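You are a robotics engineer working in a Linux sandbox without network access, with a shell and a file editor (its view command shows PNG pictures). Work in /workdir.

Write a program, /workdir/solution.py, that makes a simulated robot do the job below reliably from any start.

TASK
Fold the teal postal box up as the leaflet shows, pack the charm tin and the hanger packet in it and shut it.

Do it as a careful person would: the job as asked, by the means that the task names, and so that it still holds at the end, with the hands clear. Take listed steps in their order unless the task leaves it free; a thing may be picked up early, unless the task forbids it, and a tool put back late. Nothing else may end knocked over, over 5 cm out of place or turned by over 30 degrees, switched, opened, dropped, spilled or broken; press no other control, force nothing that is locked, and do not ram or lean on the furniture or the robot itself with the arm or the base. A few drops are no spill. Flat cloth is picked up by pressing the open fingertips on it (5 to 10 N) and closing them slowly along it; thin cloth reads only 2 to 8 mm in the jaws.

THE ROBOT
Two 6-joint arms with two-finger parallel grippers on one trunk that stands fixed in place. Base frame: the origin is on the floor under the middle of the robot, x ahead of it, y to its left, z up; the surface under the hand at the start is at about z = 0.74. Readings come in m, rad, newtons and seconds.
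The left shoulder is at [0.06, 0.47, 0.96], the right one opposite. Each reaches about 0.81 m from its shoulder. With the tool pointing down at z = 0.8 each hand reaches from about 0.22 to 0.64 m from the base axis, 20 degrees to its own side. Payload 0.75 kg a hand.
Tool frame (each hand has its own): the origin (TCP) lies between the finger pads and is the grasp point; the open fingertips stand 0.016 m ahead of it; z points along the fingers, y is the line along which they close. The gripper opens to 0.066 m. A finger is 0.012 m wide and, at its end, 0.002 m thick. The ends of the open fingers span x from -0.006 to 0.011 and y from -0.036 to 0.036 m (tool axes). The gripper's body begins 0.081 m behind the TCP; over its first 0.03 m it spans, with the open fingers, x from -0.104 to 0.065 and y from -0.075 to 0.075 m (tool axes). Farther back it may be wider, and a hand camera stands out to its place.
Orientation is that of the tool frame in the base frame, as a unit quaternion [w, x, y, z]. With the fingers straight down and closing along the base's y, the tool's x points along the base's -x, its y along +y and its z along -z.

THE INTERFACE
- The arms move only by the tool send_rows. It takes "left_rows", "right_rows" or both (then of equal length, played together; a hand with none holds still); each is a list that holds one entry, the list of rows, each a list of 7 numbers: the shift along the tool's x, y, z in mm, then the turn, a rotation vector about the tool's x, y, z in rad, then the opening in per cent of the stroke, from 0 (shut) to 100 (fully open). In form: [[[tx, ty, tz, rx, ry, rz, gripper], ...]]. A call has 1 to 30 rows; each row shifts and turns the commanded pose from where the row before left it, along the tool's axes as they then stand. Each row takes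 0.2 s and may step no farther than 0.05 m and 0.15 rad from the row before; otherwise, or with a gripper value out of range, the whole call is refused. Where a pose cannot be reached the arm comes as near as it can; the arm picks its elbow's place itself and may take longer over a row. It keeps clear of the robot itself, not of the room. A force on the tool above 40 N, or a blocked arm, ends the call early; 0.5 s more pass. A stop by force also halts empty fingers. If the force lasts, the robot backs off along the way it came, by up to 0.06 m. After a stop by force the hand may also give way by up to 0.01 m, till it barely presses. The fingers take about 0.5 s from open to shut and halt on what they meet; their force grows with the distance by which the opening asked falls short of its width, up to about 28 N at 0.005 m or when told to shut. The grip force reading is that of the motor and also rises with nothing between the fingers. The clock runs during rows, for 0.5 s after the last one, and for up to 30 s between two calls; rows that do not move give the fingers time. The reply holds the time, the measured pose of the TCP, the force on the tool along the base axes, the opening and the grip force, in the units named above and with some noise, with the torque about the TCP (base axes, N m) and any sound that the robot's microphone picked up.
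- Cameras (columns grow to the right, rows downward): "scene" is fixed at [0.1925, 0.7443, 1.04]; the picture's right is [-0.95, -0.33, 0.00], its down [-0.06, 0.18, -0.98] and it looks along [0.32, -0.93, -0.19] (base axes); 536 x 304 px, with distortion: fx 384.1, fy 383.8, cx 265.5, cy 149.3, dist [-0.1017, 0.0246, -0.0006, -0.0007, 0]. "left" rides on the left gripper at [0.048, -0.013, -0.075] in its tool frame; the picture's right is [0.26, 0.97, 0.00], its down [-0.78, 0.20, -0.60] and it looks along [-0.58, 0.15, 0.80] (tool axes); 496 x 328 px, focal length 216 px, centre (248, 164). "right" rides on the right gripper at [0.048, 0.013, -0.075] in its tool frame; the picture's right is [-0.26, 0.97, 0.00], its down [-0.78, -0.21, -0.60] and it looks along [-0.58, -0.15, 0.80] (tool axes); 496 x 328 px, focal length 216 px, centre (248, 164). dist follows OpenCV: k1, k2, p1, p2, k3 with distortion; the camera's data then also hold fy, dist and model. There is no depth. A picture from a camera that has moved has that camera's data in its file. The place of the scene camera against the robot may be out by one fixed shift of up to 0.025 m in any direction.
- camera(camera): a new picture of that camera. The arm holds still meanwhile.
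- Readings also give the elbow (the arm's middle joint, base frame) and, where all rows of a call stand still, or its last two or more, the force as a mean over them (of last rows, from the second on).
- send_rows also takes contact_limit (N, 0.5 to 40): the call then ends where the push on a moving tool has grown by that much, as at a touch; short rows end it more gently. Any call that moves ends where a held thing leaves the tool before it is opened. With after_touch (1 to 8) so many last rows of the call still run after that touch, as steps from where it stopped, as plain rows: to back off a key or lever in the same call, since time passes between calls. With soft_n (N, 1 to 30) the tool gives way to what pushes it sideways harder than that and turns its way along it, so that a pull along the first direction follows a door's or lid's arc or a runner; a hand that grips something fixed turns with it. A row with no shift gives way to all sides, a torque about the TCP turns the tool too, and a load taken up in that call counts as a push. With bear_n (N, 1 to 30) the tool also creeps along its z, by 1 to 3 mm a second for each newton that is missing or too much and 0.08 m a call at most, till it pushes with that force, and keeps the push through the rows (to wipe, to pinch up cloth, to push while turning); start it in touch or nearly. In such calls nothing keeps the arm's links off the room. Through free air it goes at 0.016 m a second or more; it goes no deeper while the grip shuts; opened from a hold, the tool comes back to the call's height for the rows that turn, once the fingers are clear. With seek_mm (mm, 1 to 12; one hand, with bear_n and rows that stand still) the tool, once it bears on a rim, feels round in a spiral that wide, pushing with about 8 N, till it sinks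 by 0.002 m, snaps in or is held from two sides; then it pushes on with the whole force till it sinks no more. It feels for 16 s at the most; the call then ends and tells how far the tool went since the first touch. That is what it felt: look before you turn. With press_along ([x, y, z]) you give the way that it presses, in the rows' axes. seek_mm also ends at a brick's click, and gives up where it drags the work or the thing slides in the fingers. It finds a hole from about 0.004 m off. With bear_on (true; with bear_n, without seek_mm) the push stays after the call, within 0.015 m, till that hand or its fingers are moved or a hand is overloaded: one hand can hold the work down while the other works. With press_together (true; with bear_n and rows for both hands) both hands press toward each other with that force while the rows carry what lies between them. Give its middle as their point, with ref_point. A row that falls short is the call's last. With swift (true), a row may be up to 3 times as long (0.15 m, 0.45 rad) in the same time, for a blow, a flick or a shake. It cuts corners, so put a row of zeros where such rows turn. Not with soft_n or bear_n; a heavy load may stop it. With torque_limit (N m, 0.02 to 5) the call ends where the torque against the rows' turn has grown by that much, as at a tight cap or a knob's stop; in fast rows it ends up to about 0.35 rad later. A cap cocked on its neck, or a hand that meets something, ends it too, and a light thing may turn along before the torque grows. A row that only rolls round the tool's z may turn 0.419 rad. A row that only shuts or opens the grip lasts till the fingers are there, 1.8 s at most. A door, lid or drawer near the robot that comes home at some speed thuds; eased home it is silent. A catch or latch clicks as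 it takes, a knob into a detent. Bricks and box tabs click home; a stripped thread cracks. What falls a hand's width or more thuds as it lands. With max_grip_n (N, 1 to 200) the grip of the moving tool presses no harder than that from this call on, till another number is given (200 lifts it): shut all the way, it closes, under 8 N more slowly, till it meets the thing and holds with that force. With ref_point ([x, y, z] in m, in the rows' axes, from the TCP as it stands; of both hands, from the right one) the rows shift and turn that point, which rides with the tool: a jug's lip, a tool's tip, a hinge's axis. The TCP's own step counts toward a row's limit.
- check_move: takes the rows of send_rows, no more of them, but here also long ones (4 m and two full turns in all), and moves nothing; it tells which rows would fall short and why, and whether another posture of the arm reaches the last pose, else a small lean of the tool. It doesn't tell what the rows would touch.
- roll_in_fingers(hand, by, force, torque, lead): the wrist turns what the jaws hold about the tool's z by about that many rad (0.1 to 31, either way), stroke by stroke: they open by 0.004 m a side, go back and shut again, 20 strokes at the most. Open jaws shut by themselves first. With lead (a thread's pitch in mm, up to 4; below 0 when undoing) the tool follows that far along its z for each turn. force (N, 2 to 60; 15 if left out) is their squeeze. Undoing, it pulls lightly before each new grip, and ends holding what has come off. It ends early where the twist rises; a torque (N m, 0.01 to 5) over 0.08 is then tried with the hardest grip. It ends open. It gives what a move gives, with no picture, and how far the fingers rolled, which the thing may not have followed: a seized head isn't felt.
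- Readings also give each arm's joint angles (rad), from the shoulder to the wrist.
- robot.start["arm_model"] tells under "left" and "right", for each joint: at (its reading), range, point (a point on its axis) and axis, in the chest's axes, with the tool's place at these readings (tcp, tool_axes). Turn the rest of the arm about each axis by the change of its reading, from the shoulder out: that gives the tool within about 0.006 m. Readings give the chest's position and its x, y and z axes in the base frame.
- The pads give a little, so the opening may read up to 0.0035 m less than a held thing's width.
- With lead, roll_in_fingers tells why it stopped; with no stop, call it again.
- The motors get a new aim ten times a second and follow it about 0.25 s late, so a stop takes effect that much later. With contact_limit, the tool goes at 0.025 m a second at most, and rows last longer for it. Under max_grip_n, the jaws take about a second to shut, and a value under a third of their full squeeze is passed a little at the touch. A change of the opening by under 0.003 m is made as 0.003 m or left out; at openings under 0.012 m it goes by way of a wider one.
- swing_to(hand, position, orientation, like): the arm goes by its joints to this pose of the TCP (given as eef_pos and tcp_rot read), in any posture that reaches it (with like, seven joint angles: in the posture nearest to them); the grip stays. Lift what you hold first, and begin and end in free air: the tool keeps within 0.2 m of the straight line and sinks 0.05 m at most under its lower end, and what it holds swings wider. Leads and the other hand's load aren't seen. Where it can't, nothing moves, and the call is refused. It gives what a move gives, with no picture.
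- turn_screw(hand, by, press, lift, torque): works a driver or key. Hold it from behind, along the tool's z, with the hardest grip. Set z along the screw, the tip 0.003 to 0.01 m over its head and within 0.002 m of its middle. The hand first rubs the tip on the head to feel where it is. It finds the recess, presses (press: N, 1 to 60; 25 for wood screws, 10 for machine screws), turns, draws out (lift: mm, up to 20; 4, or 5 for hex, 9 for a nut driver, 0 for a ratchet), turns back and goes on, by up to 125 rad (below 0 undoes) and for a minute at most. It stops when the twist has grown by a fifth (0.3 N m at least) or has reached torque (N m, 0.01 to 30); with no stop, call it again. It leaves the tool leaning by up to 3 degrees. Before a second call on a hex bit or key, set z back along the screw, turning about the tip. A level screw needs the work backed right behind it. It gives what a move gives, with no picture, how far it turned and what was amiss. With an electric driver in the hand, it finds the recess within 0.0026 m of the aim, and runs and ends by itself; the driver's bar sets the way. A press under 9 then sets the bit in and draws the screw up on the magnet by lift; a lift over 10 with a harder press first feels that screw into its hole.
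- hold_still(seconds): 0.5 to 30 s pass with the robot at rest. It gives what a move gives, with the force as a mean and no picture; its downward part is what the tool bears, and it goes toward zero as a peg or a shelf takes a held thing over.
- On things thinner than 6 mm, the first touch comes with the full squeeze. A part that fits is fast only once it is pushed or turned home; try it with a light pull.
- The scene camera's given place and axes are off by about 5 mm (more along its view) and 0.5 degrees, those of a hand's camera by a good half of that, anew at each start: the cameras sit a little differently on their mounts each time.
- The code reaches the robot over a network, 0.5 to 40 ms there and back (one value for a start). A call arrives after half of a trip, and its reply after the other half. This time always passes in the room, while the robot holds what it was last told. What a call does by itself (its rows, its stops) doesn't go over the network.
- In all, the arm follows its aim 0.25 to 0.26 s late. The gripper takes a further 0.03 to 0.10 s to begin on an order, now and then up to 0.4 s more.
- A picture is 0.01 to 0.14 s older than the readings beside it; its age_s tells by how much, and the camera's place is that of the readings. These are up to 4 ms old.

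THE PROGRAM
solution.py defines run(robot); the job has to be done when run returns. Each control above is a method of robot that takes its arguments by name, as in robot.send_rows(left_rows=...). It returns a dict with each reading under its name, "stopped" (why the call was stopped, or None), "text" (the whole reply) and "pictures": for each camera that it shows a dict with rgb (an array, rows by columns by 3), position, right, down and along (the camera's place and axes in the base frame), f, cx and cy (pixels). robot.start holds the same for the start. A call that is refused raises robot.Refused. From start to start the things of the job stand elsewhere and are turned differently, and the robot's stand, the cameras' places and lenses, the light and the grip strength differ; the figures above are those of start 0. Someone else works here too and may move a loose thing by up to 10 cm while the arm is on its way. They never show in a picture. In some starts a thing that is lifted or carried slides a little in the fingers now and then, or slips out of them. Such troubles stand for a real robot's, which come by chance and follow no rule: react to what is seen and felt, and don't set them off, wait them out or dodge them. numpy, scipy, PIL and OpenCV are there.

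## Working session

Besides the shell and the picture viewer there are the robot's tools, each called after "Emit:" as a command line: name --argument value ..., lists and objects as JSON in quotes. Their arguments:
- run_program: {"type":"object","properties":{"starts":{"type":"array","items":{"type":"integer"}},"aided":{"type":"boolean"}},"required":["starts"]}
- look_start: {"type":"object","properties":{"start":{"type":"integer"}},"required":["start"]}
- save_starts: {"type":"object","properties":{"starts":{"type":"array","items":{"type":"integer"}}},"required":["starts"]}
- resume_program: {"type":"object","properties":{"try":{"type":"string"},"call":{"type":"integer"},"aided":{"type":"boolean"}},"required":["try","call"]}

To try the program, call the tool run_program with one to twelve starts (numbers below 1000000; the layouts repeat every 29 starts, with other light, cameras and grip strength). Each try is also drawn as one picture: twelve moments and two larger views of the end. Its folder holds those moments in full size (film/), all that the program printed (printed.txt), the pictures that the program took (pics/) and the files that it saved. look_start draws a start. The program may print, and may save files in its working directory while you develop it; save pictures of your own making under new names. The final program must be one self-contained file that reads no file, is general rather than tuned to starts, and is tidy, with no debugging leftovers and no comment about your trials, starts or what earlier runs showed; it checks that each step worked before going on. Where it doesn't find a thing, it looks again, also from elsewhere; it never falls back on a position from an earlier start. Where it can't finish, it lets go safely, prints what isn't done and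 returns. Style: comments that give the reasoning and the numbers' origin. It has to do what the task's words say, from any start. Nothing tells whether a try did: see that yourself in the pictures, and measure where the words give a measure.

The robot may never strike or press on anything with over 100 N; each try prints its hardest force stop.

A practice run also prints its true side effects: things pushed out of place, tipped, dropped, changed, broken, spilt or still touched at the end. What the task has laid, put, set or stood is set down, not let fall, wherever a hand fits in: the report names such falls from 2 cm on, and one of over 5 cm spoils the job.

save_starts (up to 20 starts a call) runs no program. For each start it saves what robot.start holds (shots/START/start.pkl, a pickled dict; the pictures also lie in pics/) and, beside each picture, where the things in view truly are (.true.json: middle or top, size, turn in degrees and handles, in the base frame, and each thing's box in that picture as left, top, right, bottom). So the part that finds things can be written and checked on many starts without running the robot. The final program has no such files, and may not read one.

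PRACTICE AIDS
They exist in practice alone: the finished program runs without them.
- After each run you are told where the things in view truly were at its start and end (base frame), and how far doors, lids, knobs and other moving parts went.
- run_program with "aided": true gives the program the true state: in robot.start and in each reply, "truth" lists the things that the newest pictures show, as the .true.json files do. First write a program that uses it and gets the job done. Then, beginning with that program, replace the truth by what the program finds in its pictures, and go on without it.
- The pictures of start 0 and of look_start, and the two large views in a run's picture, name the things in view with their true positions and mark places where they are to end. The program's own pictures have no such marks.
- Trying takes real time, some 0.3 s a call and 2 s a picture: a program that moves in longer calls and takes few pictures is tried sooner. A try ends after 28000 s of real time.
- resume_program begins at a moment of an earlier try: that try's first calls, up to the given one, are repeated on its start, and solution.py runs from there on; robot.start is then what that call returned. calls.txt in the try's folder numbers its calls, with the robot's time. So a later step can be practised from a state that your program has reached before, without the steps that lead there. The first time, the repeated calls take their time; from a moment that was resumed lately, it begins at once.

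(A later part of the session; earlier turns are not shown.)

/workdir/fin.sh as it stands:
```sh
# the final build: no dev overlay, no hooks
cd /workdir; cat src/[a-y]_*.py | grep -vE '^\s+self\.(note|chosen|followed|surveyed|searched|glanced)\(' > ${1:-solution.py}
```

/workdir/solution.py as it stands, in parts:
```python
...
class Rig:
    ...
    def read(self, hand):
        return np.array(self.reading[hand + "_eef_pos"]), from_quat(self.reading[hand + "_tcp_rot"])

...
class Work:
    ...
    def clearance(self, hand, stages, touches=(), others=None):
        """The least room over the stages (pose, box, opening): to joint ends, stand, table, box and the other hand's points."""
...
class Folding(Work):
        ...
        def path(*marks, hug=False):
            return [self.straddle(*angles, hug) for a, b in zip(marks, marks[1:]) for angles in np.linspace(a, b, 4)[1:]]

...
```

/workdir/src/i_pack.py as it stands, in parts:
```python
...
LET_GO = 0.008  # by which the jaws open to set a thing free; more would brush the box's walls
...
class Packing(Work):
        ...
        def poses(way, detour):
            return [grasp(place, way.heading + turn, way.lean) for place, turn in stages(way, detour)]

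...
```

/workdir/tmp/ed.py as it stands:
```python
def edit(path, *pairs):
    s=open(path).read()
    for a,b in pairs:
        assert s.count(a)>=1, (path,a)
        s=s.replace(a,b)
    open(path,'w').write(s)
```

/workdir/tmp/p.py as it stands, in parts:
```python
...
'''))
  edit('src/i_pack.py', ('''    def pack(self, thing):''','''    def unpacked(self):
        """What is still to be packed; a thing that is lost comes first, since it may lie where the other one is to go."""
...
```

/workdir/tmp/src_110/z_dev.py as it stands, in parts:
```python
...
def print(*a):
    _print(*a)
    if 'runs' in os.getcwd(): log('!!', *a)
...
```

```bash
cd /workdir && sed -n 1441,1900p solution.py
```

```text
        rig = self.rig
        rig.bear({hand: rig.arms[hand].push * Z - arc.out * preload, self.other(hand): -Z * 24 + arc.out * preload / 2})
        along += rig.error(hand) @ arc.along
        angles = np.linspace(*angles, int(np.radians(angles[1] - angles[0]) * radius / 0.003) + 2)
        rig.play({hand: [arc.pose(a, radius, lean, along) for a, lean in zip(angles, np.linspace(*leans, len(angles)))]},
                 pushes={hand: [arc.radial(a + 90) * 3 - arc.radial(a) * preload for a in angles]})
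        if rig.error(hand) @ arc.out < -0.015:  # with nothing to press on, the soft arm swings in by about 20 mm
            raise Setback("the finger has slipped off the card's edge")

    def get_under(self, hand, arc, lean, along, depth, hold):
        """The lid's hand presses the raised lid flat, which rocks the rest of the blank off the table. The finger
        slides under the panel's edge, and the lid's hand goes over to hold the floor down."""
        rig, holder = self.rig, self.lid_hand
        rock = tip_pose(self.at(0, 140, 2.8), hold[1])
        self.approach({hand: arc.pose(0, arc.edge + 0.008, lean, along), holder: rock}, {hand: arc.width, holder: 0.0})
        arc.floor = 0.003
        self.alight(hand, arc.pose(0, arc.edge + 0.008, lean, along))
        self.hold(holder, rock, 14, 0.021)
        rig.move({hand: arc.pose(0, arc.edge - depth, lean, along)}, 0.003)
        rig.bear({holder: np.zeros(3)})
        rig.move({holder: (rock[0] + Z * 0.021, rock[1])}, 0.002)
        rig.move({holder: [(rock[0] + Z * 0.04, rock[1]), (hold[0] + Z * 0.04, hold[1])]})
        rig.move({holder: (hold[0] + Z * 0.02, hold[1])})
        rig.settle(holder, tries=1)
        rig.move({holder: (hold[0] - Z * 0.001, hold[1])}, 0.003)
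        rig.bear({holder: -Z * 20})
        arc.floor = 0.0

    def fold_side(self, tag, top=160):
        """Raise a side with the open gripper's outer finger and lay it over to top degrees. Its ears then meet the front
        and the back wall and give way outward. The far side is at the end of the arm's reach, so the hand leans more."""
        rig, name, hand, holder = self.rig, "side" + tag, self.front_hand, self.lid_hand
        a, first, ears = (1 if tag == self.far else -1), self.box[name], ["fear" + tag, "bear" + tag]
        marks = (0, 0.047, 24), (90, 0.032, 20), (top, 0.032, 20)

        def arc_of(option):
            return Arc(self.box, name, 0.039, self.own(hand), 0.06, *option)

        def stages(option):
            return [(arc_of(option).pose(*mark, 0.015), self.box.copy(**{name: mark[0]}), 0.06) for mark in marks]

        option = self.choose(product((30, 38, 22) if tag == self.far else (14, 7), (1, -1)),
                             lambda o: self.clearance(hand, stages(o), self.flat_panels() + [name] + ears), 0.005)
        arc = arc_of(option)
        hold = self.plan_hold(holder, [(10 * a, 30), (0, 42)], stages(option))
        if first < 25:
            # Rocked up, the edge stands this high; a finger that reaches deeper than fits under it shoves the blank away.
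            height = 0.108 * np.sin(np.radians(self.box["lid"] + self.box["back"]))
            self.get_under(hand, arc, 24, 0.015, np.clip(height * np.tan(np.radians(24)), 0.006, 0.01), hold)
            self.lift(hand, arc, 0.031, (24, 20), 0.015, (5, 36), 6)
        else:
            entry = arc.pose(first - 25, 0.045, 20, 0.015)
            self.approach({hand: entry, holder: hold}, {hand: arc.width, holder: 0.0})
            self.hold(holder, hold, 22)
            rig.move({hand: entry}, 0.012)
        angles = np.linspace(45 if first < 25 else first - 15, top, 16)
        rig.play({hand: [arc.pose(t, 0.032, 20, 0.015) for t in angles]},
                 pushes={hand: [arc.radial(t + 90) * 4 for t in angles]})
        for _ in range(3):
            short = -rig.error(hand) @ arc.radial(top + 80)
            if short < 0.002:
                break
            rig.bear({hand: arc.radial(top + 80) * (np.linalg.norm(rig.arms[hand].push) + 3)})
        rig.call("hold_still", seconds=10)
        rig.bear({hand: np.zeros(3), holder: -Z * 10})
        rig.move({hand: [arc.pose(135, 0.038, 20, 0.015), arc.pose(105, 0.055, 20, 0.015)]}, 0.008)
        self.box = self.box.copy(**{name: SET * top}, **dict.fromkeys(ears, -40))
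        self.withdraw(*HANDS)

    def fold_ear(self, end, tag, top=152):
        """Pinch an ear from above, swing it in to top degrees and back to 90. The pinch also sets its side upright."""
        rig, name, side = self.rig, end + tag, "side" + tag
        hand = self.front_hand if end == "fear" else self.lid_hand
        holder, a, v = self.other(hand), (1 if tag == self.far else -1), (1 if end == "bear" else -1)
        first = self.box[name]

        def stage(camera, angle, wall=None):
            wall = np.interp(angle, (first, 30), (self.box[side], 88)) if wall is None else wall
            box = self.box.copy(**{name: angle, side: wall})
            R = frame(-Z, x=camera * box.copy(**{name: max(angle, 0)}).frames()[name][0] @ PANELS[name].outward)
            return tip_pose(box.on(name, self.flip * a * 96, v * 88), R), box, 0.0

        camera = self.choose((1, -1), lambda c: self.clearance(
            hand, [stage(c, t) for t in np.linspace(first, top, 6)], [name, side]), 0.02)
        start = stage(camera, first)
        path = [stage(camera, t) for t in np.linspace(max(first, 0), top, 21)]
        hold = self.plan_hold(holder, [(0, -72 * v), (0, -40 * v)], [start] + path[::4])
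        self.approach({hand: start[0], holder: hold}, {hand: 0.04, holder: 0.0})
        self.hold(holder, hold, 16)
        rig.move({hand: start[0]}, 0.012)
        rig.settle(hand, tries=2)
        if first < 0:
            rig.play({hand: [stage(camera, t)[0] for t in np.linspace(first, 0, 8)]}, {hand: np.linspace(0.03, 0.012, 8)})
        rig.grip(hand, 0.0, max_grip_n=12)
        n = len(path) // 3
        for part in (path[:n], path[n:2 * n], path[2 * n:]):
            poses, boxes, _ = zip(*part)
            rig.play({hand: list(poses)}, pushes={hand: [box.frames()[name][0][:, 2] * 3 for box in boxes]})
        rig.call("hold_still", seconds=6)
        rig.arms[hand].push = np.zeros(3)
        rig.play({hand: [stage(camera, t, 90)[0] for t in np.linspace(top, 90, 10)]})
        rig.grip(hand, 0.016)
        self.box[name] = self.box[side] = 90
        self.withdraw(*HANDS)

    def raise_front(self):
        """Raise front wall, wall top and inner wall as one, by their end, up to the ears. They spring back to 51 degrees."""
        rig, hand, holder = self.rig, self.front_hand, self.lid_hand

        def arc_of(option):
            return Arc(self.box, "front", 0.0828, X, 0.04, *option)

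        def stages(option):
            return [(arc_of(option).pose(t, r, 35), self.box.copy(front=min(t, 90)), 0.04)
                    for t, r in ((0, 0.09), (60, 0.07), (100, 0.07))]

        option = self.choose(product((0, 12, -12), (-1, 1)),
                             lambda o: self.clearance(hand, stages(o), ["base", "front", "top", "inner"]), 0.005)
        arc = arc_of(option)
        hold = self.plan_hold(holder, [(0, 30), (0, 40)], stages(option))
        self.get_under(hand, arc, 35, 0.0, 0.012, hold)
        angles = np.linspace(5, 100, 26)
        rig.play({hand: [arc.pose(t, 0.07, np.interp(t, (0, 35), (35, 28))) for t in angles]},
                 pushes={hand: [arc.radial(t + 90) * 3 for t in angles]})
        rig.call("hold_still", seconds=6)
        rig.arms[hand].push = np.zeros(3)
        rig.move({hand: [arc.pose(75, 0.075, 28), arc.pose(50, 0.09, 28), arc.pose(50, 0.125, 28)]}, 0.012)
        self.box = self.box.copy(front=51, top=3, inner=1)
        self.withdraw(*HANDS)

    def straddle(self, front, top, inner, hug=False):
        """Pose, box and opening that put the inner finger on the inner wall. The outer finger stays clear behind the
        front wall or, with hug, holds it upright."""
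        box = self.box.copy(front=front, top=top, inner=inner)
        R = self.stance(0, -np.interp(front + top + inner, (200, 245), (25, 10)), (-1, 0))
        side = self.rear_finger(R)[0]
        tip = tip_of(touching(box, "inner", (0, -129 if hug else -131), R, 0.0, (side,)))
        if hug:
            width = (self.local(tip)[1] + 55.6) / 1000
            return tip_pose(tip, R, width, side), box, width - 0.001
        for width in np.linspace(0.042, STROKE, 13):
            pose = tip_pose(tip, R, width, side)
            if gap_to_box(pose[0] + finger_skin(width, (-side,), 0.002) @ R.T, box, ("base",)) > 0.005:
                break
        return pose, box, width

    def roll_over(self):
        """Roll wall top and inner wall over the ears. Simply pushed over, the wall top closes to 98 degrees and the
        tabs wedge on the floor. So the front wall is let lean out again, and the inner wall is levered down over the
        ears' rim, which bends its own crease. Then both fingers close the fold."""
        rig, hand, holder = self.rig, self.front_hand, self.lid_hand
        front, top, inner = (self.box[name] for name in ("front", "top", "inner"))

        def path(*marks, hug=False):
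            return [self.straddle(*angles, hug) for a, b in zip(marks, marks[1:]) for angles in np.linspace(a, b, 4)[1:]]

        def push(stages, force, most):
            poses, boxes, widths = zip(*stages)
            rig.follow(hand, poses, widths, [box.frames()["inner"][0][:, 2] for box in boxes], force, most)

        # Front wall, wall top and inner wall in degrees. From landed on, the inner wall slides over the rim of the ears.
        start, landed, halfway, levered = (front - 10, top - 4, inner - 4), (77, 97, 12), (79, 74, 49), (85, 48, 92)
        if top + inner < 35:
            over = path(start, (88, top, inner), (90, 35, 12), (85, 70, 12), landed) + path(landed, halfway)
        else:  # already hooked by a go that didn't latch
            over = path(start, (72, 64, 44), halfway)
        lever, hug = path(halfway, (81, 56, 78), levered), path((90, 58, 74), (90, 78, 88), hug=True)
        hold = self.plan_hold(holder, [(0, 32), (0, 42)], (over + lever + hug)[::-3])
        (p, R), _, width = self.straddle(*start)
        self.approach({hand: (p + Z * 0.04, R), holder: hold}, {hand: width, holder: 0.0})
        self.hold(holder, hold, 22)
        rig.move({hand: (p, R)}, 0.012)
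        rig.settle(hand, tries=2)
        try:
            push(over + lever, 1, 18)
            rig.call("hold_still", seconds=4)
            push(hug, 3, 5)
            self.press_tabs()
        except Setback:
            # Unlatched, the fold springs open and would hang on half-open jaws.
            rig.arms[hand].push = np.zeros(3)
            rig.grip(hand, STROKE)
            raise

    def press_tabs(self):
        """Pinch the inner wall to the front wall and rock the hand. Rocked outward, the inner finger rises and lifts the
        dragging tabs off the floor; rocked inward, it takes the wall down with it till they click into their slots."""
        rig, hand = self.rig, self.front_hand
        tip, rig.clicks = self.at(0, -50.9, 15), 0

        def pinch(lean, force, grip, width=0.0):
            rig.arms[hand].push = -Z * force
            rig.squeeze(hand, tip_pose(tip, self.stance(0, lean, (-1, 0))), width, max_grip_n=grip)

        pinch(-9, 0, 16)
        self.withdraw(self.lid_hand)
        # Grip and downward force in N, gently at first. Both walls and the ears between them are 9.5 mm thick.
        for grip, force in [(16, 16)] * 2 + [(22, 16)] * 2 + [(22, 22)] + [(28, 22)] * 3:
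            pinch(-6, 0, grip)
            closed = rig.width(hand) < 0.0115
            if rig.width(hand) > 0.022:
                raise Setback("the inner wall doesn't come up to the front wall")
            for lean in (0, 4, 8, 11) if closed else (8,):
                pinch(lean, force * closed, grip)
            if rig.clicks >= 2:
                break
        pinch(0, 0, grip)  # the force comes off first, or the opening fingers would strike the floor
        pinch(0, 0, 200, 0.03 if rig.clicks else STROKE)
        self.box["front"], self.box["top"], self.box["inner"] = (89, 80, 99) if rig.clicks else (53, 55, 58)
        self.withdraw(*HANDS)

    def set_lid(self):
        """Lift the lid once by the flap's end: its crease keeps some 10 degrees, so that fingers fit under it."""
        rig, hand, holder = self.rig, self.lid_hand, self.front_hand

        def arc_of(option):
            return Arc(self.box, "back", 0.167, X, 0.04, *option)

        def stages(option):
            return [(arc_of(option).pose(t, 0.17, 5 + t / 5), self.box.copy(back=t), 0.04) for t in (0, 32)]

        option = self.choose(product((0, 12, -12), (-1, 1)), lambda o: self.clearance(hand, stages(o), self.flat_panels()), 0.005)
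        arc = arc_of(option)
        hold = self.plan_hold(holder, [(0, 10), (0, 25)], stages(option))
        self.approach({hand: arc.pose(0, 0.175, 5), holder: hold}, {hand: arc.width, holder: 0.0})
        self.hold(holder, hold, 20)
        self.touch_down(hand, arc, 5, 0.0)
        rig.arms[hand].push = -Z * 8 - arc.out * 10
        rig.move({hand: arc.pose(0, arc.edge, 5)}, 0.002)
        self.lift(hand, arc, arc.edge, (5, 12), 0.0, (0, 32), 12)
        rig.call("hold_still", seconds=3)
        rig.bear({hand: np.zeros(3), holder: -Z * 18})
        rig.move({hand: [arc.pose(32, arc.edge + 0.012, 5), arc.pose(16, arc.edge + 0.014, 5)]}, 0.012)
        self.box["lid"] = 14
        self.withdraw(*HANDS)

    def rocked(self):
        """The box with its lid pressed flat on the table: the tray, light as it is, rocks up by the creases' set."""
        box = self.box.copy()
        box.x[3:5] = -box.dir(1, 0, 0)[:2] * np.radians(box["lid"] + box["back"])
        box.x[:3] += self.box.copy(lid=0, back=0).on("lid", 0, 93.1) - box.on("lid", 0, 93.1)
        return box

    def fold_leaf(self, name, top):
        """Fold a wing or the flap over to top degrees. One finger slips under it while the lid is still up; then the other
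        hand presses the lid flat. The jaws close on the way, so that the upper finger keeps clear of that hand."""
        rig, hand, holder = self.rig, self.lid_hand, self.front_hand
        u = np.sign(PANELS[name].outward[0])
        flat = self.rocked()

        def stage(option, angle):
            outward, camera = option
            if name == "flap":
                point = self.flip * 28, np.interp(angle, (20, 60), (213, 214.5))
                lean = np.interp(angle, (30, 120), (55, 35))
                width = np.interp(angle, (30, 80, 135, top), (0.06, 0.03, 0.03, 0.01))
            else:
                point = u * np.interp(angle, (30, 80, 130, 160), (99, 95, 95, 97)), 158
                lean, width = np.interp(angle, (40, 110), (57, 42)), np.interp(angle, (40, 120), (STROKE, 0.0))
            swing = rot(Z, -u * np.interp(angle, (50, 120), (outward, 0)))
            R = swing @ self.stance(0, lean, (camera, 0))
            box = flat.copy(**{name: angle})
            return touching(box, name, point, R, width, self.rear_finger(R)), box, width

        first = 24
        option = self.choose(product((20, 12, 5, 0), (-1, 1)), lambda o: self.clearance(
            hand, [stage(o, t) for t in np.linspace(first, top, 6)], ["lid", name]), 0.003)
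        path = [stage(option, t) for t in np.linspace(first, top, 21)]
        places = [(-28, 150), (-28, 142)] if name == "flap" else [(self.flip * u * 5, 120), (self.flip * u * -8, 120)]
        hold = self.plan_hold(holder, places, path[::4], ("lid",))
        (under, R), _, width = path[0]
        under[2] = TABLE + lowest(R, width) + 0.0025
        behind = under - unit(R[:, 2] * [1, 1, 0]) * 0.02
        self.approach({hand: (behind, R), holder: hold}, {hand: width, holder: 0.0})
        self.alight(hand, (behind + Z * 0.002, R))
        rig.move({hand: (under, R)}, 0.004)
        rig.settle(hand, within=0.002, tries=2)
        self.hold(holder, hold, 27, 0.023)
        poses, boxes, widths = zip(*path)
        rig.follow(hand, poses, widths, [box.frames()[name][0][:, 2] for box in boxes], 8 if name == "flap" else 6, holder=holder)
        rig.call("hold_still", seconds=8)
        rig.arms[hand].push = np.zeros(3)
        poses, _, widths = zip(*(stage(option, t) for t in np.linspace(top, 80, 8)))
        rig.play({hand: list(poses)}, {hand: widths})
        self.box[name] = SET * top
        self.release(holder, 0.02)
        self.withdraw(*HANDS)

    def raise_back(self, top=50):
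        """Raise the back wall by the lid. From 50 degrees it springs back to 20, which leaves the tray open from above and
        the lid high enough for the hand that shuts it."""
        rig, hand, holder = self.rig, self.lid_hand, self.front_hand

        def stage(camera, angle):
            box = self.box.copy(back=angle, lid=np.interp(angle, (0, 6, 12, 25), (self.box["lid"], 21, 30, 38)))
            R = self.stance(0, np.interp(angle, (12, 45), (55, 38)), (camera, 0))
            width = np.interp(angle, (0, 45), (STROKE, 0.055))
            return touching(box, "lid", (0, np.interp(angle, (0, 20), (176, 168))), R, width, self.rear_finger(R)), box, width

        angles = np.r_[0, 3, 6, 9, np.linspace(12, top, 8)]
        camera = self.choose((-1, 1), lambda c: self.clearance(hand, [stage(c, t) for t in angles[::2]], ("lid", "flap")))
        path = [stage(camera, t) for t in angles]
        hold = self.plan_hold(holder, [(0, 5), (0, -5)], path[::3] + path[-1:])
        (under, R), _, width = path[0]
        under[2] = TABLE + lowest(R, width) + 0.0025
        behind = under + self.dir(0, 1) * 0.025
        self.approach({hand: (behind, R), holder: hold}, {hand: width, holder: 0.0})
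        self.hold(holder, hold, 18)
        self.alight(hand, (behind + Z * 0.002, R))
        rig.move({hand: (under, R)}, 0.004)
        poses, boxes, widths = zip(*path)
        rig.follow(hand, poses, widths, [box.frames()["lid"][0][:, 2] for box in boxes], 2)
        rig.call("hold_still", seconds=6)
        rig.arms[hand].push = np.zeros(3)
        p, R = poses[-1]
        rig.move({hand: (p + self.dir(0, 1) * 0.11, R)}, 0.012)
        self.box["back"], self.box["lid"] = 18, 26
        self.withdraw(*HANDS)

    def on_lid(self, opened, camera, total):
        """Pose, box and opening with the shut fingers on the lid, 75 mm from its crease, when back wall and lid are bent by
        total degrees together. The back wall's crease has the longer lever and gives way first."""
        back = np.interp(total, (min(opened["back"] + opened["lid"], 129), 130), (opened["back"], 90))
        box = opened.copy(back=back, lid=total - back)
        R = self.stance(0, np.interp(total, (70, 110, 160), (58, 46, 30)), (camera, 0))
        return touching(box, "lid", (0, 168), R, 0.0, (-1, 1)), box, 0.0

    def push_lid(self, opened, camera, totals, force, most=24):
        poses, boxes, widths = zip(*(self.on_lid(opened, camera, total) for total in totals))
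        return self.rig.follow(self.lid_hand, poses, widths, [box.frames()["lid"][0][:, 2] for box in boxes], force, most)

    def on_root(self, camera):
        """Stages that take the back wall up to the ears by a push 12 mm from the lid's crease, which hardly bends the lid."""
        first, stages = self.box["back"], []
        for angle in np.linspace(first, 88, 13):
            box = self.box.copy(back=angle, lid=np.interp(angle, (first, 88), (self.box["lid"], max(self.box["lid"], 44))))
            point = 0, np.interp(angle, (20, 35), (123, 105))
            stages.append((touching(box, "lid", point, self.stance(0, 50, (camera, 0)), 0.0, (-1, 1)), box, 0.0))
        return stages

    def crease_back(self, camera):
        """If the lid bends ahead of the back wall, the wings run into the back ears instead of passing over them."""
        rig, hand = self.rig, self.lid_hand
        poses, boxes, widths = zip(*self.on_root(camera))
        rig.move({hand: poses[0]}, 0.012)
        rig.follow(hand, poses, widths, [box.frames()["lid"][0][:, 2] for box in boxes], 2, 12)
        rig.call("hold_still", seconds=5)
        rig.arms[hand].push = np.zeros(3)
        rig.move({hand: (poses[-1][0] + self.dir(0, 1) * 0.07, poses[-1][1])}, 0.008)
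        self.box["back"] = 50

    def shut(self):
        """The lid's hand pushes the lid over while the other one holds the front wall. The flap has to stay sprung, since its
        rubbing on the inner wall is what keeps the box shut; so a finger's back then guides it in like a shoehorn."""
        rig, hand, holder = self.rig, self.lid_hand, self.front_hand
        opened, inward = self.box.copy(back=max(self.box["back"], 50)), self.dir(0, 1)
        first = opened["back"] + opened["lid"]

        def stage(camera, total):
            return self.on_lid(opened, camera, total)

        def nest(option):
            """One fingertip on the front wall's top, the other against its outer face."""
            return tip_pose(self.at(0, -55.5, 39), self.stance(0, -option[0], (option[1], 0)))

        totals = np.linspace(first, 145, 17)
        camera = self.choose((-1, 1), lambda c: self.clearance(
            hand, self.on_root(c)[::4] + [stage(c, t) for t in np.linspace(first, 180, 7)], ("back", "lid", "flap")))
        path = [stage(camera, t) for t in totals]
        others = cKDTree(np.vstack([hand_points(pose, 0.0) for pose, _, _ in path[::3]]))
        option = self.choose(product((45, 50), (-1, 1)), lambda o: self.clearance(
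            holder, [(nest(o), box, NOTCH) for _, box, _ in path[::4]], ("front", "top", "inner"), others))

        def horn(v, w, lean, width=0.03):
            """The inner finger's tip at (v, w); the outer finger is outside the front wall."""
            R = self.stance(0, -lean, (option[1], 0))
            return tip_pose(self.at(0, v, w), R, width, *self.rear_finger(R))

        def give_up(why, *back_through):
            rig.arms[hand].push = np.zeros(3)
            rig.move({hand: [stage(camera, t)[0] for t in back_through]}, 0.006)
            raise Setback(why)

        def together(pose, horn_force, total, force):
            lid, box, _ = stage(camera, total)
            rig.arms[holder].push = inward * horn_force
            rig.arms[hand].push = box.frames()["lid"][0][:, 2] * force - inward * horn_force / 2
            rig.move({holder: pose, hand: lid}, 0.003)

        start, (p, R) = path[0][0], nest(option)
        behind = self.on_lid(self.box, camera, self.box["back"] + self.box["lid"])[0]
        behind = behind[0] + inward * 0.055, behind[1]
        self.approach({hand: behind, holder: (p, R)}, {hand: 0.0, holder: NOTCH})
        rig.move({hand: behind, holder: (p + Z * 0.012, R)}, 0.012)
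        rig.settle(holder, hand)
        rig.move({holder: (p - Z * 0.003, R)}, 0.003)
        rig.bear({holder: -Z * 16})
        rig.bear({holder: -Z * 18 + inward * 4})
        if rig.error(holder)[2] < -0.002:
            raise Setback("the fingers have slipped off the front wall")
        self.crease_back(camera)
        rig.move({hand: [(start[0] + inward * 0.025, start[1]), start]}, 0.012)
        force = self.push_lid(opened, camera, totals, 2)
        self.box["back"], self.box["lid"] = 52, 40
        rig.bear({holder: np.zeros(3)})
        rig.move({holder: [(p - R[:, 2] * 0.015, R), horn(-64, 62, 28)]}, 0.008, widths={holder: 0.03})
        rig.settle(holder, tries=2)
        if np.linalg.norm(rig.error(hand)) > 0.01:
            # The lid has met something, and the box has slid off under that push now that it isn't held.
            give_up("the lid catches on the box", 130, 110, 90)
        # The finger bends the flap in, dips behind the inner wall (v = -47, w = 40) and lies back to let the lid's edge by.
        together(horn(-52, 54, 27), 1, 145, force)
        together(horn(-39, 46, 26), 4, 145, force)
        together(horn(-38, 30, 35), 2, 154, force + 2)
        together(horn(-40, 31, 44), 0, 160, force + 4)
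        force = self.push_lid(opened, camera, (162, 165, 168), force + 4)
        if rig.error(hand)[2] > 0.006:
            # With the flap's end still over the rim, it would follow the finger out and be pressed flat.
            give_up("the flap doesn't slide in", 150, 130, 110, 90)
        # The finger leaves along its own back, so that its pad lifts off the rim instead of dragging the box along, and
        # the jaws open, so that the wall can't cant between them.
        rig.bear({hand: -Z * min(force, 4)})
        for v, w, width in ((-42, 37, 0.034), (-45, 44, 0.04), (-49, 52, 0.046)):
            rig.move({holder: horn(v, w, 44, width)}, 0.003, widths={holder: width})
        rig.move({holder: horn(-78, 82, 44, width)}, 0.012)
        self.press_home(camera, (174, 178, 181))

    def press_home(self, camera, totals):
        """Press the lid level. 14 N is enough for the flap's rubbing and doesn't flatten one that stands on the wall."""
        rig, hand = self.rig, self.lid_hand
        self.push_lid(self.box.copy(back=90, lid=40), camera, totals, 6, 14)
        self.level = rig.error(hand)[2] < 0.005
        rig.call("hold_still", seconds=3)
        self.box["back"], self.box["lid"], self.box["flap"] = 87, 94, 84
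        self.release(hand, 0.02)
        self.withdraw(*HANDS)

    def press_lid(self):
        """Finish a lid whose flap is in, but not all the way."""
        hand, opened = self.lid_hand, self.box.copy(back=90, lid=40)
        totals = np.linspace(min(self.box["back"] + self.box["lid"], 175) - 8, 181, 7)
        camera = self.choose((-1, 1), lambda c: self.clearance(
            hand, [self.on_lid(opened, c, t) for t in totals[::2]], ("lid", "flap")))
        first = self.on_lid(opened, camera, totals[0])[0]
        self.approach({hand: first}, {hand: 0.0}, [first])
        self.alight(hand, first)
        self.press_home(camera, totals)


# ---------------------------------------------------------------- sliding the box about
def _press_places():
    """Places for a fingertip, well inside the panels and spread over the whole blank."""
    places = {("base", 0, -10), ("back", 0, 80), ("lid", 0, 165)}
    for s, tag in ((1, "R"), (-1, "L")):
        places |= {("fear" + tag, s * 96, -72), ("bear" + tag, s * 96, 72), ("wing" + tag, s * 87, 150),
                   ("inner", s * 40, -118), ("flap", s * 40, 206)}
    return sorted(places)


# Each hand leans to its own side, so that the two can work 7 cm apart.
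```

```bash
cd /workdir && sed -n 1901,2200p solution.py
```

```text
DRAG = {h: frame(vec(0.1, SIGN[h] * 0.5, -1), x=vec(-1, -SIGN[h], 0)) for h in HANDS}


class Sliding(Work):
    def way_to(self, goal):
        """The blank's poses on the way to goal. It turns about its own middle and keeps off the leaflet's foot."""
        turn = wrap(goal.x[5] - self.box.x[5])
        start, end = self.box.at(0, 42, 0), goal.at(0, 42, 0)
        count = int(max(np.linalg.norm(end - start) / 0.03, abs(turn) / 0.17)) + 1
        stages = [self.box]
        for s in np.arange(1, count + 1) / count:
            stage = self.box.copy()
            stage.x[5] += turn * s
            stage.x[:2] += (start + (end - start) * s - stage.at(0, 42, 0))[:2]
            stage.x[:2] -= self.site.leaflet[1][:2] * max(0, 0.012 - self.site.gap_to_leaflet(stage.corners()))
            stages.append(stage)
        return stages

    def plan_slide(self, stages):
        """The two places to bear on that take the blank farthest along its way, and that part of the way."""
        flat = self.flat_panels()
        places = [(u, v) for name, u, v in _press_places() if name in flat]
        reach = {}
        for h, place in product(HANDS, places):
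            reach[h, place] = 0
            for stage in stages:
                point = stage.at(*place, 2.8)
                if point[0] < 0.28 or self.site.inside(point) < 0.015 \
                        or self.clearance(h, [(tip_pose(point, DRAG[h]), stage, 0.0)], flat) < 0.003:
                    break
                reach[h, place] += 1
        best = None
        for pair in permutations(places, 2):
            apart = np.array([stage.at(*pair[0], 0) - stage.at(*pair[1], 0) for stage in stages])
            n = min(reach["left", pair[0]], reach["right", pair[1]], (list(apart[:, 1] > 0.07) + [False]).index(False))
            length = np.linalg.norm(apart[0])
            if n > 1 and length > 0.08 and (best is None or n + length > best[0]):
                best = n + length, dict(zip(HANDS, pair)), stages[:n]
        if best is None:
            raise Setback("no two places on the blank are in reach")
        return best[1:]

    def slide(self, goal):
        """Drag the blank toward the pose goal with a finger of each hand bearing on it."""
        rig = self.rig
        places, stages = self.plan_slide(self.way_to(goal))
        self.approach({h: tip_pose(self.box.at(*places[h], 2.8), DRAG[h]) for h in HANDS}, dict.fromkeys(HANDS, 0.0))
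        for h in HANDS:
            self.press(h, self.box.at(*places[h], 2.8), DRAG[h], 0.0, 9)
        tips = {h: self.box.local(tip_of(rig.pose(h))) for h in HANDS}
        for self.box in stages[1:]:
            ways = {h: tip_pose(self.box.at(*tips[h]), DRAG[h]) for h in HANDS}
            for h in HANDS:
                # 9 N holds the card to the pad; 5 N is about what the table's friction then takes.
                rig.arms[h].push = -Z * 9 + unit(ways[h][0] - rig.arms[h].aim[0]) * 5
            rig.move(ways, 0.006)
        for h in HANDS:
            rig.arms[h].aim = rig.pose(h)[0], DRAG[h]
            self.release(h, 0.09)

    def handles(self):
        """Upright walls that can be pinched: panel and place on it, in mm."""
        sides = [("side" + tag, (s * 100, 0, 0)) for tag, s in (("R", 1), ("L", -1)) if 75 < self.box["side" + tag] < 110]
        return [("front", (0, -76, 3.3))] + sides if self.box.rolled() else sides

    def drag(self, goal):
        """Take the box by an upright wall and slide it to the pose goal."""
        rig = self.rig
        way = self.way_to(goal)

        def stage(box, option):
            (name, point), lean, hand, camera = option
            A = box.frames()[name][0]
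            R = frame(-rot(A[:, 2], lean) @ A @ PANELS[name].outward, y=camera * A[:, 2])
            return tip_pose(box.on(name, *point), R), box, 0.03

        def judge(option):
            return self.clearance(option[2], [stage(box, option) for box in (way[0], way[-1])], [option[0][0], "top", "inner"])

        option = self.choose(product(self.handles(), (0, 25, -25), (self.front_hand, self.lid_hand), (-1, 1)), judge)
        hand, poses = option[2], [stage(box, option)[0] for box in way]
        self.approach({hand: poses[0]}, {hand: 0.03}, poses)
        rig.move({hand: poses[0]}, 0.012)
        rig.settle(hand, tries=2)
        rig.grip(hand, 0.0, max_grip_n=12)
        rig.move({hand: poses[1:]}, 0.01, 0.05)
        rig.settle(hand, within=0.002, tries=2)
        rig.grip(hand, 0.03)
        self.box = way[-1]
        self.withdraw(hand)


# ---------------------------------------------------------------- looking
class Looking(Work):
    def views(self, cameras):
        views = [self.rig.look(camera) for camera in cameras]
        for view in views:
            self.rig.eyes.mask(view)
        return views

    def overview(self):
        """Pictures of the whole table from over the leaflet's top."""
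        views = []
        for tilt, width in ((-20, STROKE), (-5, 0.03), (10, STROKE), (25, STROKE)):
            poses = {h: (vec(0.30, -SIGN[h] * 0.17, 1.06), rot(Y, -tilt) @ DOWN) for h in HANDS}
            self.rig.travel(poses, dict.fromkeys(HANDS, width))
            views += self.views(HANDS)
        return views + self.views(["scene"])

    def look_pose(self, hand, target, toward, distance, heading=0.0, between_fingers=False):
        """The camera this far from target. It sees it on its axis, or 12 degrees off the fingers' line, over their tips."""
        t, axes = self.rig.eyes.mount(hand)
        R = frame(-toward, y=rot(Z, heading) @ Y) @ (frame(axes[:, 2], y=Y).T if between_fingers else rot(Y, 12))
        return target + unit(toward) * distance - R @ t, R

    def close_views(self, hand):
        """Eight pictures of the blank from low down in unlike postures, which tell the joints' offsets apart."""
        rig, random, side, views = self.rig, np.random.default_rng(0), -SIGN[hand], []
        rig.travel({self.other(hand): (vec(0.28, -side * 0.3, 1.06), DOWN)})
        for _ in range(400):
            target = self.box.at(0, 42, 0) + vec(*random.uniform(-0.06, 0.06, 2), 0)
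            toward = vec(random.uniform(-0.7, 0.4), side * random.uniform(-0.1, 0.9), 1)
            pose = self.look_pose(hand, target, toward, random.uniform(0.17, 0.28), -side * random.uniform(-20, 130))
            if len(views) < 8 and joint_margin(hand, pose) > 0.2 and all(
                    self.room(hand, step, STROKE) > 0.012 and step[0][2] > TABLE + 0.075 for step in rig.route(hand, pose)[::-1]):
                rig.travel({hand: pose}, {hand: STROKE})
                views += self.views([hand])
        return views

    def survey(self):
        """Find the blank, the table and the things, and calibrate arms and cameras on the blank's known outline."""
        rig, eyes = self.rig, self.rig.eyes
        views = self.overview()
        for hand in HANDS:
            eyes.fit_mount(hand, [view for view in views if view.camera == hand])
        for _ in range(3):
            for view in views:
                eyes.mask(view)
            self.box = eyes.fit(views, search_blank(views)[1], spread(0.02, 5), (25, 18, 12, 8), (0.004, 0.02), True)
            self.box = eyes.fit(views, self.box, spread(0.02, 5), learn=True)
            if self.box.match > 0.7:
                self.site = Site(views[:-1], self.box)  # to the scene camera, the robot's stand may hide an edge
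                close = self.close_views("left") + self.close_views("right")
                self.box = eyes.fit(views + close, self.box, spread(0.02, 5), (18, 12, 8, 5, 3, 2, 2), learn=True)
                if self.box.match > 0.8:
                    self.site, self.seen = Site(views[:-1], self.box), self.box.copy()
                    for thing in self.things:
                        self.search(thing, views[:-1])
                    return
            eyes.x = eyes.mean.copy()
            views = self.overview()
        raise Unfinished("finding the blank")

    def likeliest(self, thing, views, near, half):
        """Score, place and turn of what looks most like the thing. A clear outline scores 0.7 to 0.95."""
        def allowed(points):
            # Like things lie on the tables to either side; toward the robot there's nothing to mistake.
            return self.site.inside(points, near=False) > -0.01

        floor = TABLE + (CARD if near is not None and self.packed(thing) else 0)
        return search_thing(thing, views, (0.42, 0) if near is None else near, half, allowed, floor)

    def search(self, thing, views, near=None, half=(0.24, 0.5), least=0.6):
        """Look for the thing on the whole table or near a place."""
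        score, place, turn = self.likeliest(thing, views, near, half)
        if score > least:
            thing.place, thing.turn = place, turn
        return score > least

    def find(self, thing):
        """Make sure that the thing's place is known."""
        if thing.place is None and not self.search(thing, self.overview()[:-1], least=0.5):
            raise Setback("the %s isn't to be seen" % thing.name)
        return thing

    def spot(self, thing, hand):
        """The thing's place as the hand over it sees it."""
        views = self.views([hand])
        for other in self.things:
            beside = other is not thing and self.packed(other) and self.packed(thing)
            if beside and not self.search(other, views, other.place, 0.03, 0.5):
                other.place = None
        if not self.search(thing, views, thing.place, 0.03, 0.5):
            thing.place = None
            raise Setback("the %s isn't where it was" % thing.name)

    def look_round(self, again=False):
        """Pictures of the box: along it from both ends, or, at a second look, across it from the robot's side."""
        corners, poses = self.box.corners(), {}
        target = (corners.min(0) + corners.max(0)) / 2
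        for h in HANDS:
            side = -SIGN[h]
            options = [self.look_pose(h, target, vec(-0.45 - back, side * 0.55, 1), 0.34) if again else
                       self.look_pose(h, target, vec(-0.05 - 0.2 * side - back, side * 0.8, 1), 0.31, -side * 90, True)
                       for back in (0, -0.1, 0.1, -0.2, 0.2, -0.3, 0.3, 0.45, 0.6)]
            poses[h] = max(options, key=lambda pose: min(self.room(h, pose, STROKE), 0.015))
        self.rig.travel(poses, dict.fromkeys(HANDS, STROKE))
        return self.views(HANDS if again else HANDS + ("scene",))

    def inspect(self):
        """See how the box stands now, and whether the things are still where they were."""
        eyes, seen, expected = self.rig.eyes, self.seen, self.box
        views = self.look_round()
        self.box = read_box(eyes, views, seen, expected)
        # A right fit bears out three quarters of the edges or more. A poor fit or a surprise calls for more pictures.
        surprise = np.abs(self.box.x - expected.x)
        if self.box.match < 0.75 or surprise[6:].max() > 0.3 or surprise[:2].max() > 0.05:
            views += self.look_round(True)
            self.box = read_box(eyes, views, seen, self.box)
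        if self.box.match < 0.65:
            found = find_box(views, seen, expected)
            self.box = max(self.box, read_box(eyes, views, found, found), key=lambda box: box.match)
        if self.box.match < 0.5:
            self.box = expected
            raise Setback("the box isn't to be made out")
        views = [view for view in views if view.camera != "scene"]
        for thing in self.things:
            if self.packed(thing, seen):
                thing.place, thing.turn = self.box.at(*seen.local(thing.place)), thing.turn + self.box.x[5] - seen.x[5]
            elif thing.place is not None:
                # Seen aslant, one long side of the packet looks like the other, so a new place has to be clearly better.
                unmoved = self.likeliest(thing, views, thing.place, 0.008)[0]
                self.search(thing, views, thing.place, 0.11, max(0.7, unmoved + 0.2))
        self.seen = self.box.copy()

    def glance(self, hand):
        """Make sure that nobody has moved the box while the hand was on its way."""
        views = self.views([hand])
        moved = shift_to_fit(views, self.box, (16, 8, 4))
        shifted = np.abs(moved.corners() - self.box.corners()).max() > 0.007
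        if shifted and agreement(views, moved, 2) > agreement(views, self.box, 2) + 1500:
            raise Setback("the box has been moved")


# ---------------------------------------------------------------- carrying the tin and the packet
# A carried thing's foot clears the tray's rim (40 mm) and is less than 5 cm over the table, should it slip.
CARRY_HEIGHT = 0.048
LET_GO = 0.008  # by which the jaws open to set a thing free; more would brush the box's walls
Way = namedtuple("Way", "hand span lean heading turn goal")


def grasp(place, heading, lean):
    """Fingertips 5 mm over a thing's foot; they close across heading, and the hand leans along it."""
    return tip_pose(place + Z * 0.005, rot(Z, heading) @ rot(Y, lean) @ DOWN)


class Packing(Work):
    def plan_carry(self, thing, goals, height, detours=()):
        """The easiest way that has room: hand, the span gripped, poses from grasp to release, goal and turn."""
        flat, options, self.carried = self.flat_panels(), [], thing

        @lru_cache(None)
        def room(hand, place, heading, lean, opening):
            return min(self.clearance(hand, [(grasp(vec(*place), heading, lean), self.box, opening)], flat), 0.006)

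        for hand, lean, (start, span) in product(HANDS, (0, 12, -12, 22, -22), thing.grips()):
            pick = room(hand, tuple(thing.place), start, lean, self.opening_for(thing, span))
            # The wrist's roll has ends, so a turn may have to go the long way round.
            for (k, goal), end, back in product(enumerate(goals), range(0, 360, 30), (0, 360)) if pick > 0 else ():
                least, turn = min(pick, room(hand, tuple(goal), end, lean, span + LET_GO)), (end - start) % 360 - back
                if least > 0:
                    cost = abs(lean) / 20 + abs(turn) / 90 + k / 2 + 2 * (span > thing.width) - least * 500
                    options.append((cost, Way(hand, span, lean, start, turn, k)))

        def stages(way, detour):
            corners = np.array([thing.place, *detour, goals[way.goal]])
            corners[:, 2] = TABLE + height
            gone = np.r_[0, np.cumsum(np.linalg.norm(np.diff(corners, axis=0), axis=1))] + 1e-6 * np.arange(len(corners))
            stops = np.union1d(gone, np.linspace(0, gone[-1], int(gone[-1] / 0.03 + abs(way.turn) / 30) + 2))
            places = np.column_stack([np.interp(stops, gone, column) for column in corners.T])
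            return [(thing.place, 0), *zip(places, way.turn * stops / gone[-1]), (goals[way.goal], way.turn)]

        def poses(way, detour):
            return [grasp(place, way.heading + turn, way.lean) for place, turn in stages(way, detour)]

        def judge(option):
            load = np.vstack([thing.outline(place, thing.turn + np.radians(turn)) for place, turn in stages(*option)[1:-1]])
            gap = min(gap_to_box(load, self.box), self.site.gap_to_leaflet(load), gap_to_stand(load)) - 0.003
            if gap < 0:
                return gap - 0.01
            return min(gap, self.clearance(option[0].hand, [(p, self.box, option[0].span + LET_GO) for p in poses(*option)], flat))

        way, detour = self.choose(product([way for _, way in sorted(options)[:60]], [(), *detours]), judge, 0.002)
        return way.hand, way.span, poses(way, detour), goals[way.goal], np.radians(way.turn)

    def opening_for(self, thing, span):
        """How wide the jaws open to take the thing; in the box there is less room for them."""
        return span + 0.01 if self.packed(thing) and self.box.rolled() else STROKE

    def hover(self, hand, poses):
        rig, (p, R) = self.rig, poses[0]
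        high = drawn_in(hand, vec(*p[:2], max(p[2] + 0.07, self.over_all())), R)
        rig.travel({hand: high, self.other(hand): self.idle(self.other(hand), poses)}, {hand: STROKE})
        rig.move({hand: drawn_in(hand, p + Z * 0.07, R)})

    def holds(self, hand, thing, span):
        # The pads give, so the opening may read 3.5 mm short.
        if not -0.005 < self.rig.width(hand) - span < 0.004:
            raise Setback("the %s isn't in the fingers" % thing.name)
```

```bash
cd /workdir && sed -n 2201,2440p solution.py
```

```text
    def set_down(self, hand, span, pose):
        rig, (p, R) = self.rig, pose
        rig.settle(hand, tries=1)
        rig.move({hand: (p + Z * 0.008, R)}, 0.006)
        rig.move({hand: (p - Z * 0.001, R)}, 0.002)
        rig.grip(hand, span + LET_GO)

    def carry(self, thing, plan):
        """Take the thing and set it down on its goal."""
        rig, (hand, span, poses, goal, turn) = self.rig, plan
        self.hover(hand, poses)
        was, was_turned = thing.place, thing.turn
        self.spot(thing, hand)
        change = wrap(2 * (thing.turn - was_turned)) / 2
        if np.linalg.norm(thing.place - was) > 0.015 or abs(change) > 0.3:
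            raise Setback("the %s has been moved" % thing.name)
        p, R = tip_pose(thing.place + Z * 0.005, rz(change) @ poses[0][1])
        rig.move({hand: (p + Z * 0.02, R)}, 0.012, widths={hand: self.opening_for(thing, span)})
        rig.settle(hand, tries=2)
        rig.move({hand: (p + Z * 0.005, R)}, 0.004)
        if rig.error(hand)[2] > 0.004:
            raise Setback("a finger has come down on the %s" % thing.name)
        rig.move({hand: (p, R)}, 0.004)
        rig.grip(hand, 0.0, max_grip_n=8)  # both things are light, and a hard grip would dent them
        self.holds(hand, thing, span)
        thing.place = None
        try:
            rig.move({hand: poses[1]}, 0.008)
            rig.move({hand: poses[2:-1]}, 0.012, 0.08)
        except Stopped:  # if the thing is still held, it is taken back rather than let fall
            self.holds(hand, thing, span)
            gone = 1 + np.argmin([np.linalg.norm(pose[0] - rig.pose(hand)[0]) for pose in poses[1:-1]])
            rig.move({hand: poses[gone:0:-1]}, 0.012, 0.08)
            self.set_down(hand, span, (p, R))
            raise
        self.holds(hand, thing, span)
        self.set_down(hand, span, poses[-1])
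        thing.place, thing.turn = goal, thing.turn + turn
        p, R = poses[-1]
        rig.move({hand: (p + Z * 0.05, R)}, 0.008)
        rig.move({hand: (p + Z * 0.07, R)}, widths={hand: STROKE}, rows=2)
        self.carried = None
        self.spot(thing, hand)
        self.withdraw(hand)

    def in_the_way(self, points, stages):
        """How far the points lie inside the ground that the hands need (two rectangles, the narrower one behind the lid)
        or that the blank sweeps over (its outline, as a rectangle with the corners cut off)."""
        x, y = points[..., 0], self.flip * (points[..., 1] - self.middle)
        depth = np.maximum(np.min([x - 0.22, 0.52 - x, y + 0.18, 0.19 - y], axis=0),
                           np.min([x - 0.29, 0.48 - x, y, 0.32 - y], axis=0))
        for stage in stages:
            u, v, _ = np.moveaxis(stage.local(points), -1, 0) / 1000
            corners = (0.288 - abs(u) - abs(v - 0.042) * 1.15) * 0.66
            depth = np.maximum(depth, np.min([0.116 - abs(u), v + 0.137, 0.222 - v, corners], axis=0))
        return depth

    def park(self, thing, stages):
        """Move the thing to the nearest spot of the table where it is out of the way."""
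        spots = Plan((0.4, 0), (0.18, 0.44), 0.01, TABLE).points.reshape(-1, 3)
        free = np.minimum(-self.in_the_way(spots, stages) - 0.012, self.site.inside(spots) - 0.012) - thing.radius
        for other in self.things:
            if other is not thing and other.place is not None:
                free = np.minimum(free, np.linalg.norm(spots - other.place, axis=1) - 0.095)
        cost = np.linalg.norm(spots - thing.place, axis=1) - 30 * np.minimum(free, 0.003)
        goals = []
        for spot in spots[np.argsort(cost)[:300]]:
            if len(goals) < 4 and all(np.linalg.norm(spot - goal) > 0.06 for goal in goals):
                goals.append(spot)
        height = np.clip(self.box.corners()[:, 2].max() - TABLE + 0.011, 0.028, CARRY_HEIGHT)
        self.carry(thing, self.plan_carry(thing, goals, height))

    def packed(self, thing, box=None):
        """Whether the thing lies on the floor, clear of where wings and flap come down."""
        if thing.place is None:
            return False
        a, v, _ = np.abs((box or self.box).local(thing.outline(thing.place, thing.turn))).max(0)
        return a < 68 and v < 40

    def unpacked(self):
        """What is still to be packed. A thing that is lost, or has slipped into the box's middle, comes first, since it may
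        lie where the other one is to go. Next comes one behind the lid, whose hand reaches the box's near half best."""
        if all(map(self.packed, self.things)):
            return []
        waiting = [thing for thing in self.things if not self.packed(thing) or abs(self.local(thing.place)[0]) < 24]
        return sorted(waiting, key=lambda t: () if t.place is None else (not self.packed(t), self.local(t.place)[1] < 90))

    def pack(self, thing):
        """Set the thing on the box's floor, in the half that the other one leaves free. From behind the box, it goes round
        the raised lid."""
        if thing not in self.unpacked():
            return
        inside = [self.local(t.place)[0] for t in self.things if t is not thing and self.packed(t)]
        goals = [self.at(a, 1.5, 2.8) for a in (-31, 31) if all(a * b < 0 for b in inside)]
        behind = max(self.local(thing.place)[1], 60)
        detours = [(self.at(a, behind, 0), self.at(a, 15, 0)) for a in (-120, 120)]
        try:
            plan = self.plan_carry(thing, goals, CARRY_HEIGHT, detours)
        except Setback:  # no one grasp serves at both ends; beside the box, either hand can take the thing afresh
            beside = [spot for spot in (self.at(a, v, 0) for a, v in ((-128, 0), (128, 70), (-128, 100), (0, -115), (128, 170)))
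                      if self.site.inside(spot) > thing.radius
                      and all(t.place is None or np.linalg.norm(t.place - spot) > 0.07 for t in self.things)]
            plan = self.plan_carry(thing, beside, CARRY_HEIGHT, detours)
        self.carry(thing, plan)


# ---------------------------------------------------------------- the whole job
class Unfinished(Exception):
    """The job can't be finished."""


class Job(Looking, Folding, Sliding, Packing):
    def achieve(self, what, done, step, tries=4, enough=None):
        """Repeat step, looking at the box after each go, until done. After the last go, enough will do."""
        for _ in range(tries):
            if done():
                return
            try:
                step()
            except Setback as setback:
                print("%s: %s" % (what, setback))
                self.recover()
            self.take_stock()
        if not (enough or done)():
            raise Unfinished(what)

    def take_stock(self):
        for _ in range(3):
            try:
                return self.inspect()
            except Setback as setback:
                print("looking at the box: %s" % setback)
                self.recover()
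        raise Unfinished("making out the box")

    def clear(self, stages):
        """Set tin and packet aside where they lie in the way of the hands, or of the box in these stages."""
        for thing in self.things:
            def out_of_the_way():
                return thing.place is not None and (self.packed(thing) and self.box.rolled()
                                                    or self.in_the_way(thing.outline(thing.place, thing.turn), stages).max() < 0)
            self.achieve("moving the %s aside" % thing.name, out_of_the_way, lambda: self.park(self.find(thing), stages), 6)

    def bring(self, x, lid_y, within=0.01):
        """Slide the box to where the arms reach what the next step needs."""
        def off():
            goal = self.placed(x, lid_y)
            return max(np.linalg.norm((goal.x - self.box.x)[:2] * [1, 0.6]) / within, abs(wrap(goal.x[5] - self.box.x[5])) / 0.07)

        def step():
            goal = self.placed(x, lid_y)
            self.clear(self.way_to(goal))
            (self.drag if self.handles() else self.slide)(self.placed(x, lid_y))

        self.achieve("sliding the box into reach", lambda: off() < 1, step, 9, lambda: off() < 2.5)
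        self.clear([self.box])

    def fold(self, what, done, place, step, **options):
        """place: the arguments of bring() for this step."""
        def placed_step():
            self.bring(*place)
            step()
        self.achieve("folding " + what, done, placed_step, **options)

    def settle_on_a_place(self):
        """Choose which arm takes the lid, and where along y the fingers have table under them all round the box."""
        self.orient(self.box.x[5])

        def margin(middle):
            self.middle = middle
            fingers = [self.placed(x, 0).at(self.flip * a, v, 0) for x, a, v in
                       ((0.345, 125, 0), (0.396, -125, 0), (0.38, 0, -148), (0.396, 60, 235), (0.396, 104, 171))]
            return min(self.site.inside(np.array(fingers)).min(), 0.025) - abs(middle) / 10

        self.middle = max(np.linspace(-0.1, 0.1, 21), key=margin)

    def work(self):
        """Each step's place is where the working arm has the most reach to spare and still keeps off the robot's stand."""
        def side_is_up(tag, least=86):
            return self.box["side" + tag] > least or self.box["fear" + tag] > 45

        def lid_is_up(least):
            return self.box["lid"] + self.box["back"] > least or self.box["side" + self.far] > 25

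        def leaf_is(name, least):
            return lambda: self.box[name] > least or self.box["back"] > 15

        def is_shut():
            # Only the tucked flap keeps the back wall up. A lid sunk between teal walls shows few edges and reads some
            # degrees short, so its last stretch is judged by what the finger has felt.
            return self.level and self.box["back"] > 78 and self.box["back"] + self.box["lid"] > 165

        def shut_further():
            self.level = False
            if self.box["back"] > 72:
                return self.press_lid()
            self.bring(0.385, -0.06, 0.025)
            self.shut()

        self.fold("the lid", lambda: lid_is_up(10), (0.345, 0), self.set_lid, tries=6, enough=lambda: lid_is_up(6.5))
        for tag, x in ((self.far, 0.345), (self.near, 0.418)):
            self.fold("a side", lambda: side_is_up(tag), (x, 0), lambda: self.fold_side(tag),
                      tries=6, enough=lambda: side_is_up(tag, 78))
        for end, tag in product(("fear", "bear"), (self.far, self.near)):
            self.fold("an ear", lambda: 70 < self.box[end + tag] < 112, (0.384, 0, 0.012), lambda: self.fold_ear(end, tag))
        self.fold("the front wall", lambda: self.box["front"] > 40, (0.378, 0, 0.025), self.raise_front)
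        self.fold("the inner wall", lambda: self.box.rolled(), (0.378, 0, 0.03), self.roll_over)
        for tag, x in ((self.far, 0.362), (self.near, 0.395)):
            # A wing has to rest a little past square to pass inside its side.
            self.fold("a wing", leaf_is("wing" + tag, 91), (x, -0.06, 0.012), lambda: self.fold_leaf("wing" + tag, 167),
                      tries=5, enough=leaf_is("wing" + tag, 85))
        self.fold("the flap", leaf_is("flap", 55), (0.385, -0.06, 0.02), lambda: self.fold_leaf("flap", 120))
        self.fold("the back wall", lambda: self.box["back"] > 15, (0.385, -0.06, 0.02), self.raise_back)
        self.achieve("packing", lambda: not self.unpacked(), lambda: self.pack(self.find(self.unpacked()[0])), 14)
        self.achieve("shutting the lid", is_shut, shut_further, 5)

    def undone(self):
        folded = self.box is not None and self.box["back"] > 15
        loose = self.unpacked() if folded else self.things
        return ["folding the box"] * (not folded) + ["packing the " + thing.name for thing in loose] + ["shutting the lid"]


def run(robot):
    job = Job(Rig(robot))
    try:
        job.survey()
        job.settle_on_a_place()
        job.work()
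        print("The box is folded, packed and shut.")
    except (Unfinished, Setback) as trouble:
        print("Gave up: %s. Not done: %s." % (trouble, ", ".join(job.undone())))
        if job.site is not None:
            job.recover()
```

```bash
cd /workdir && python3 - <<'E'
import sys; sys.path.insert(0,'tmp')
from ed import edit
edit('src/i_pack.py',("""            return min(gap, self.clearance(option[0].hand, [(p, self.box, option[0].span + LET_GO) for p in poses(*option)], flat))
""","""            way = option[0]
            return min(gap, self.clearance(way.hand, [(p, self.box, way.span + LET_GO) for p in poses(*option)], flat))
"""))
E
sh fin.sh; python3 -c "import ast;ast.parse(open('solution.py').read());print('ok')"; awk 'length>130{print FILENAME": "FNR": "length}' solution.py
python3 - <<'E'
import ast,re
src=open('/workdir/solution.py').read()
t=ast.parse(src)
# names defined but used once
names=set()
for n in ast.walk(t):
    if isinstance(n,(ast.FunctionDef,ast.ClassDef)): names.add(n.name)
    if isinstance(n,ast.Name) and isinstance(n.ctx,ast.Store): names.add(n.id)
    if isinstance(n,ast.Attribute) and isinstance(n.ctx,ast.Store): names.add(n.attr)
    if isinstance(n,ast.alias): names.add(n.asname or n.name)
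for nm in sorted(names):
    if len(re.findall(r'\b'+re.escape(nm)+r'\b',src))<2: print('once',nm)
# locals unused
for f in ast.walk(t):
    if isinstance(f,ast.FunctionDef):
        st={n.id for n in ast.walk(f) if isinstance(n,ast.Name) and isinstance(n.ctx,ast.Store)}|{a.arg for a in f.args.args}
        ld={n.id for n in ast.walk(f) if isinstance(n,ast.Name) and isinstance(n.ctx,ast.Load)}
        for nm in st-ld-{'_','self'}: print('unused',f.name,nm)
E
cp -r src tmp/src_114; cp solution.py tmp/final_114.py
```

```text
ok
once __getitem__
once __setitem__
unused survey rig
unused stage hand
```

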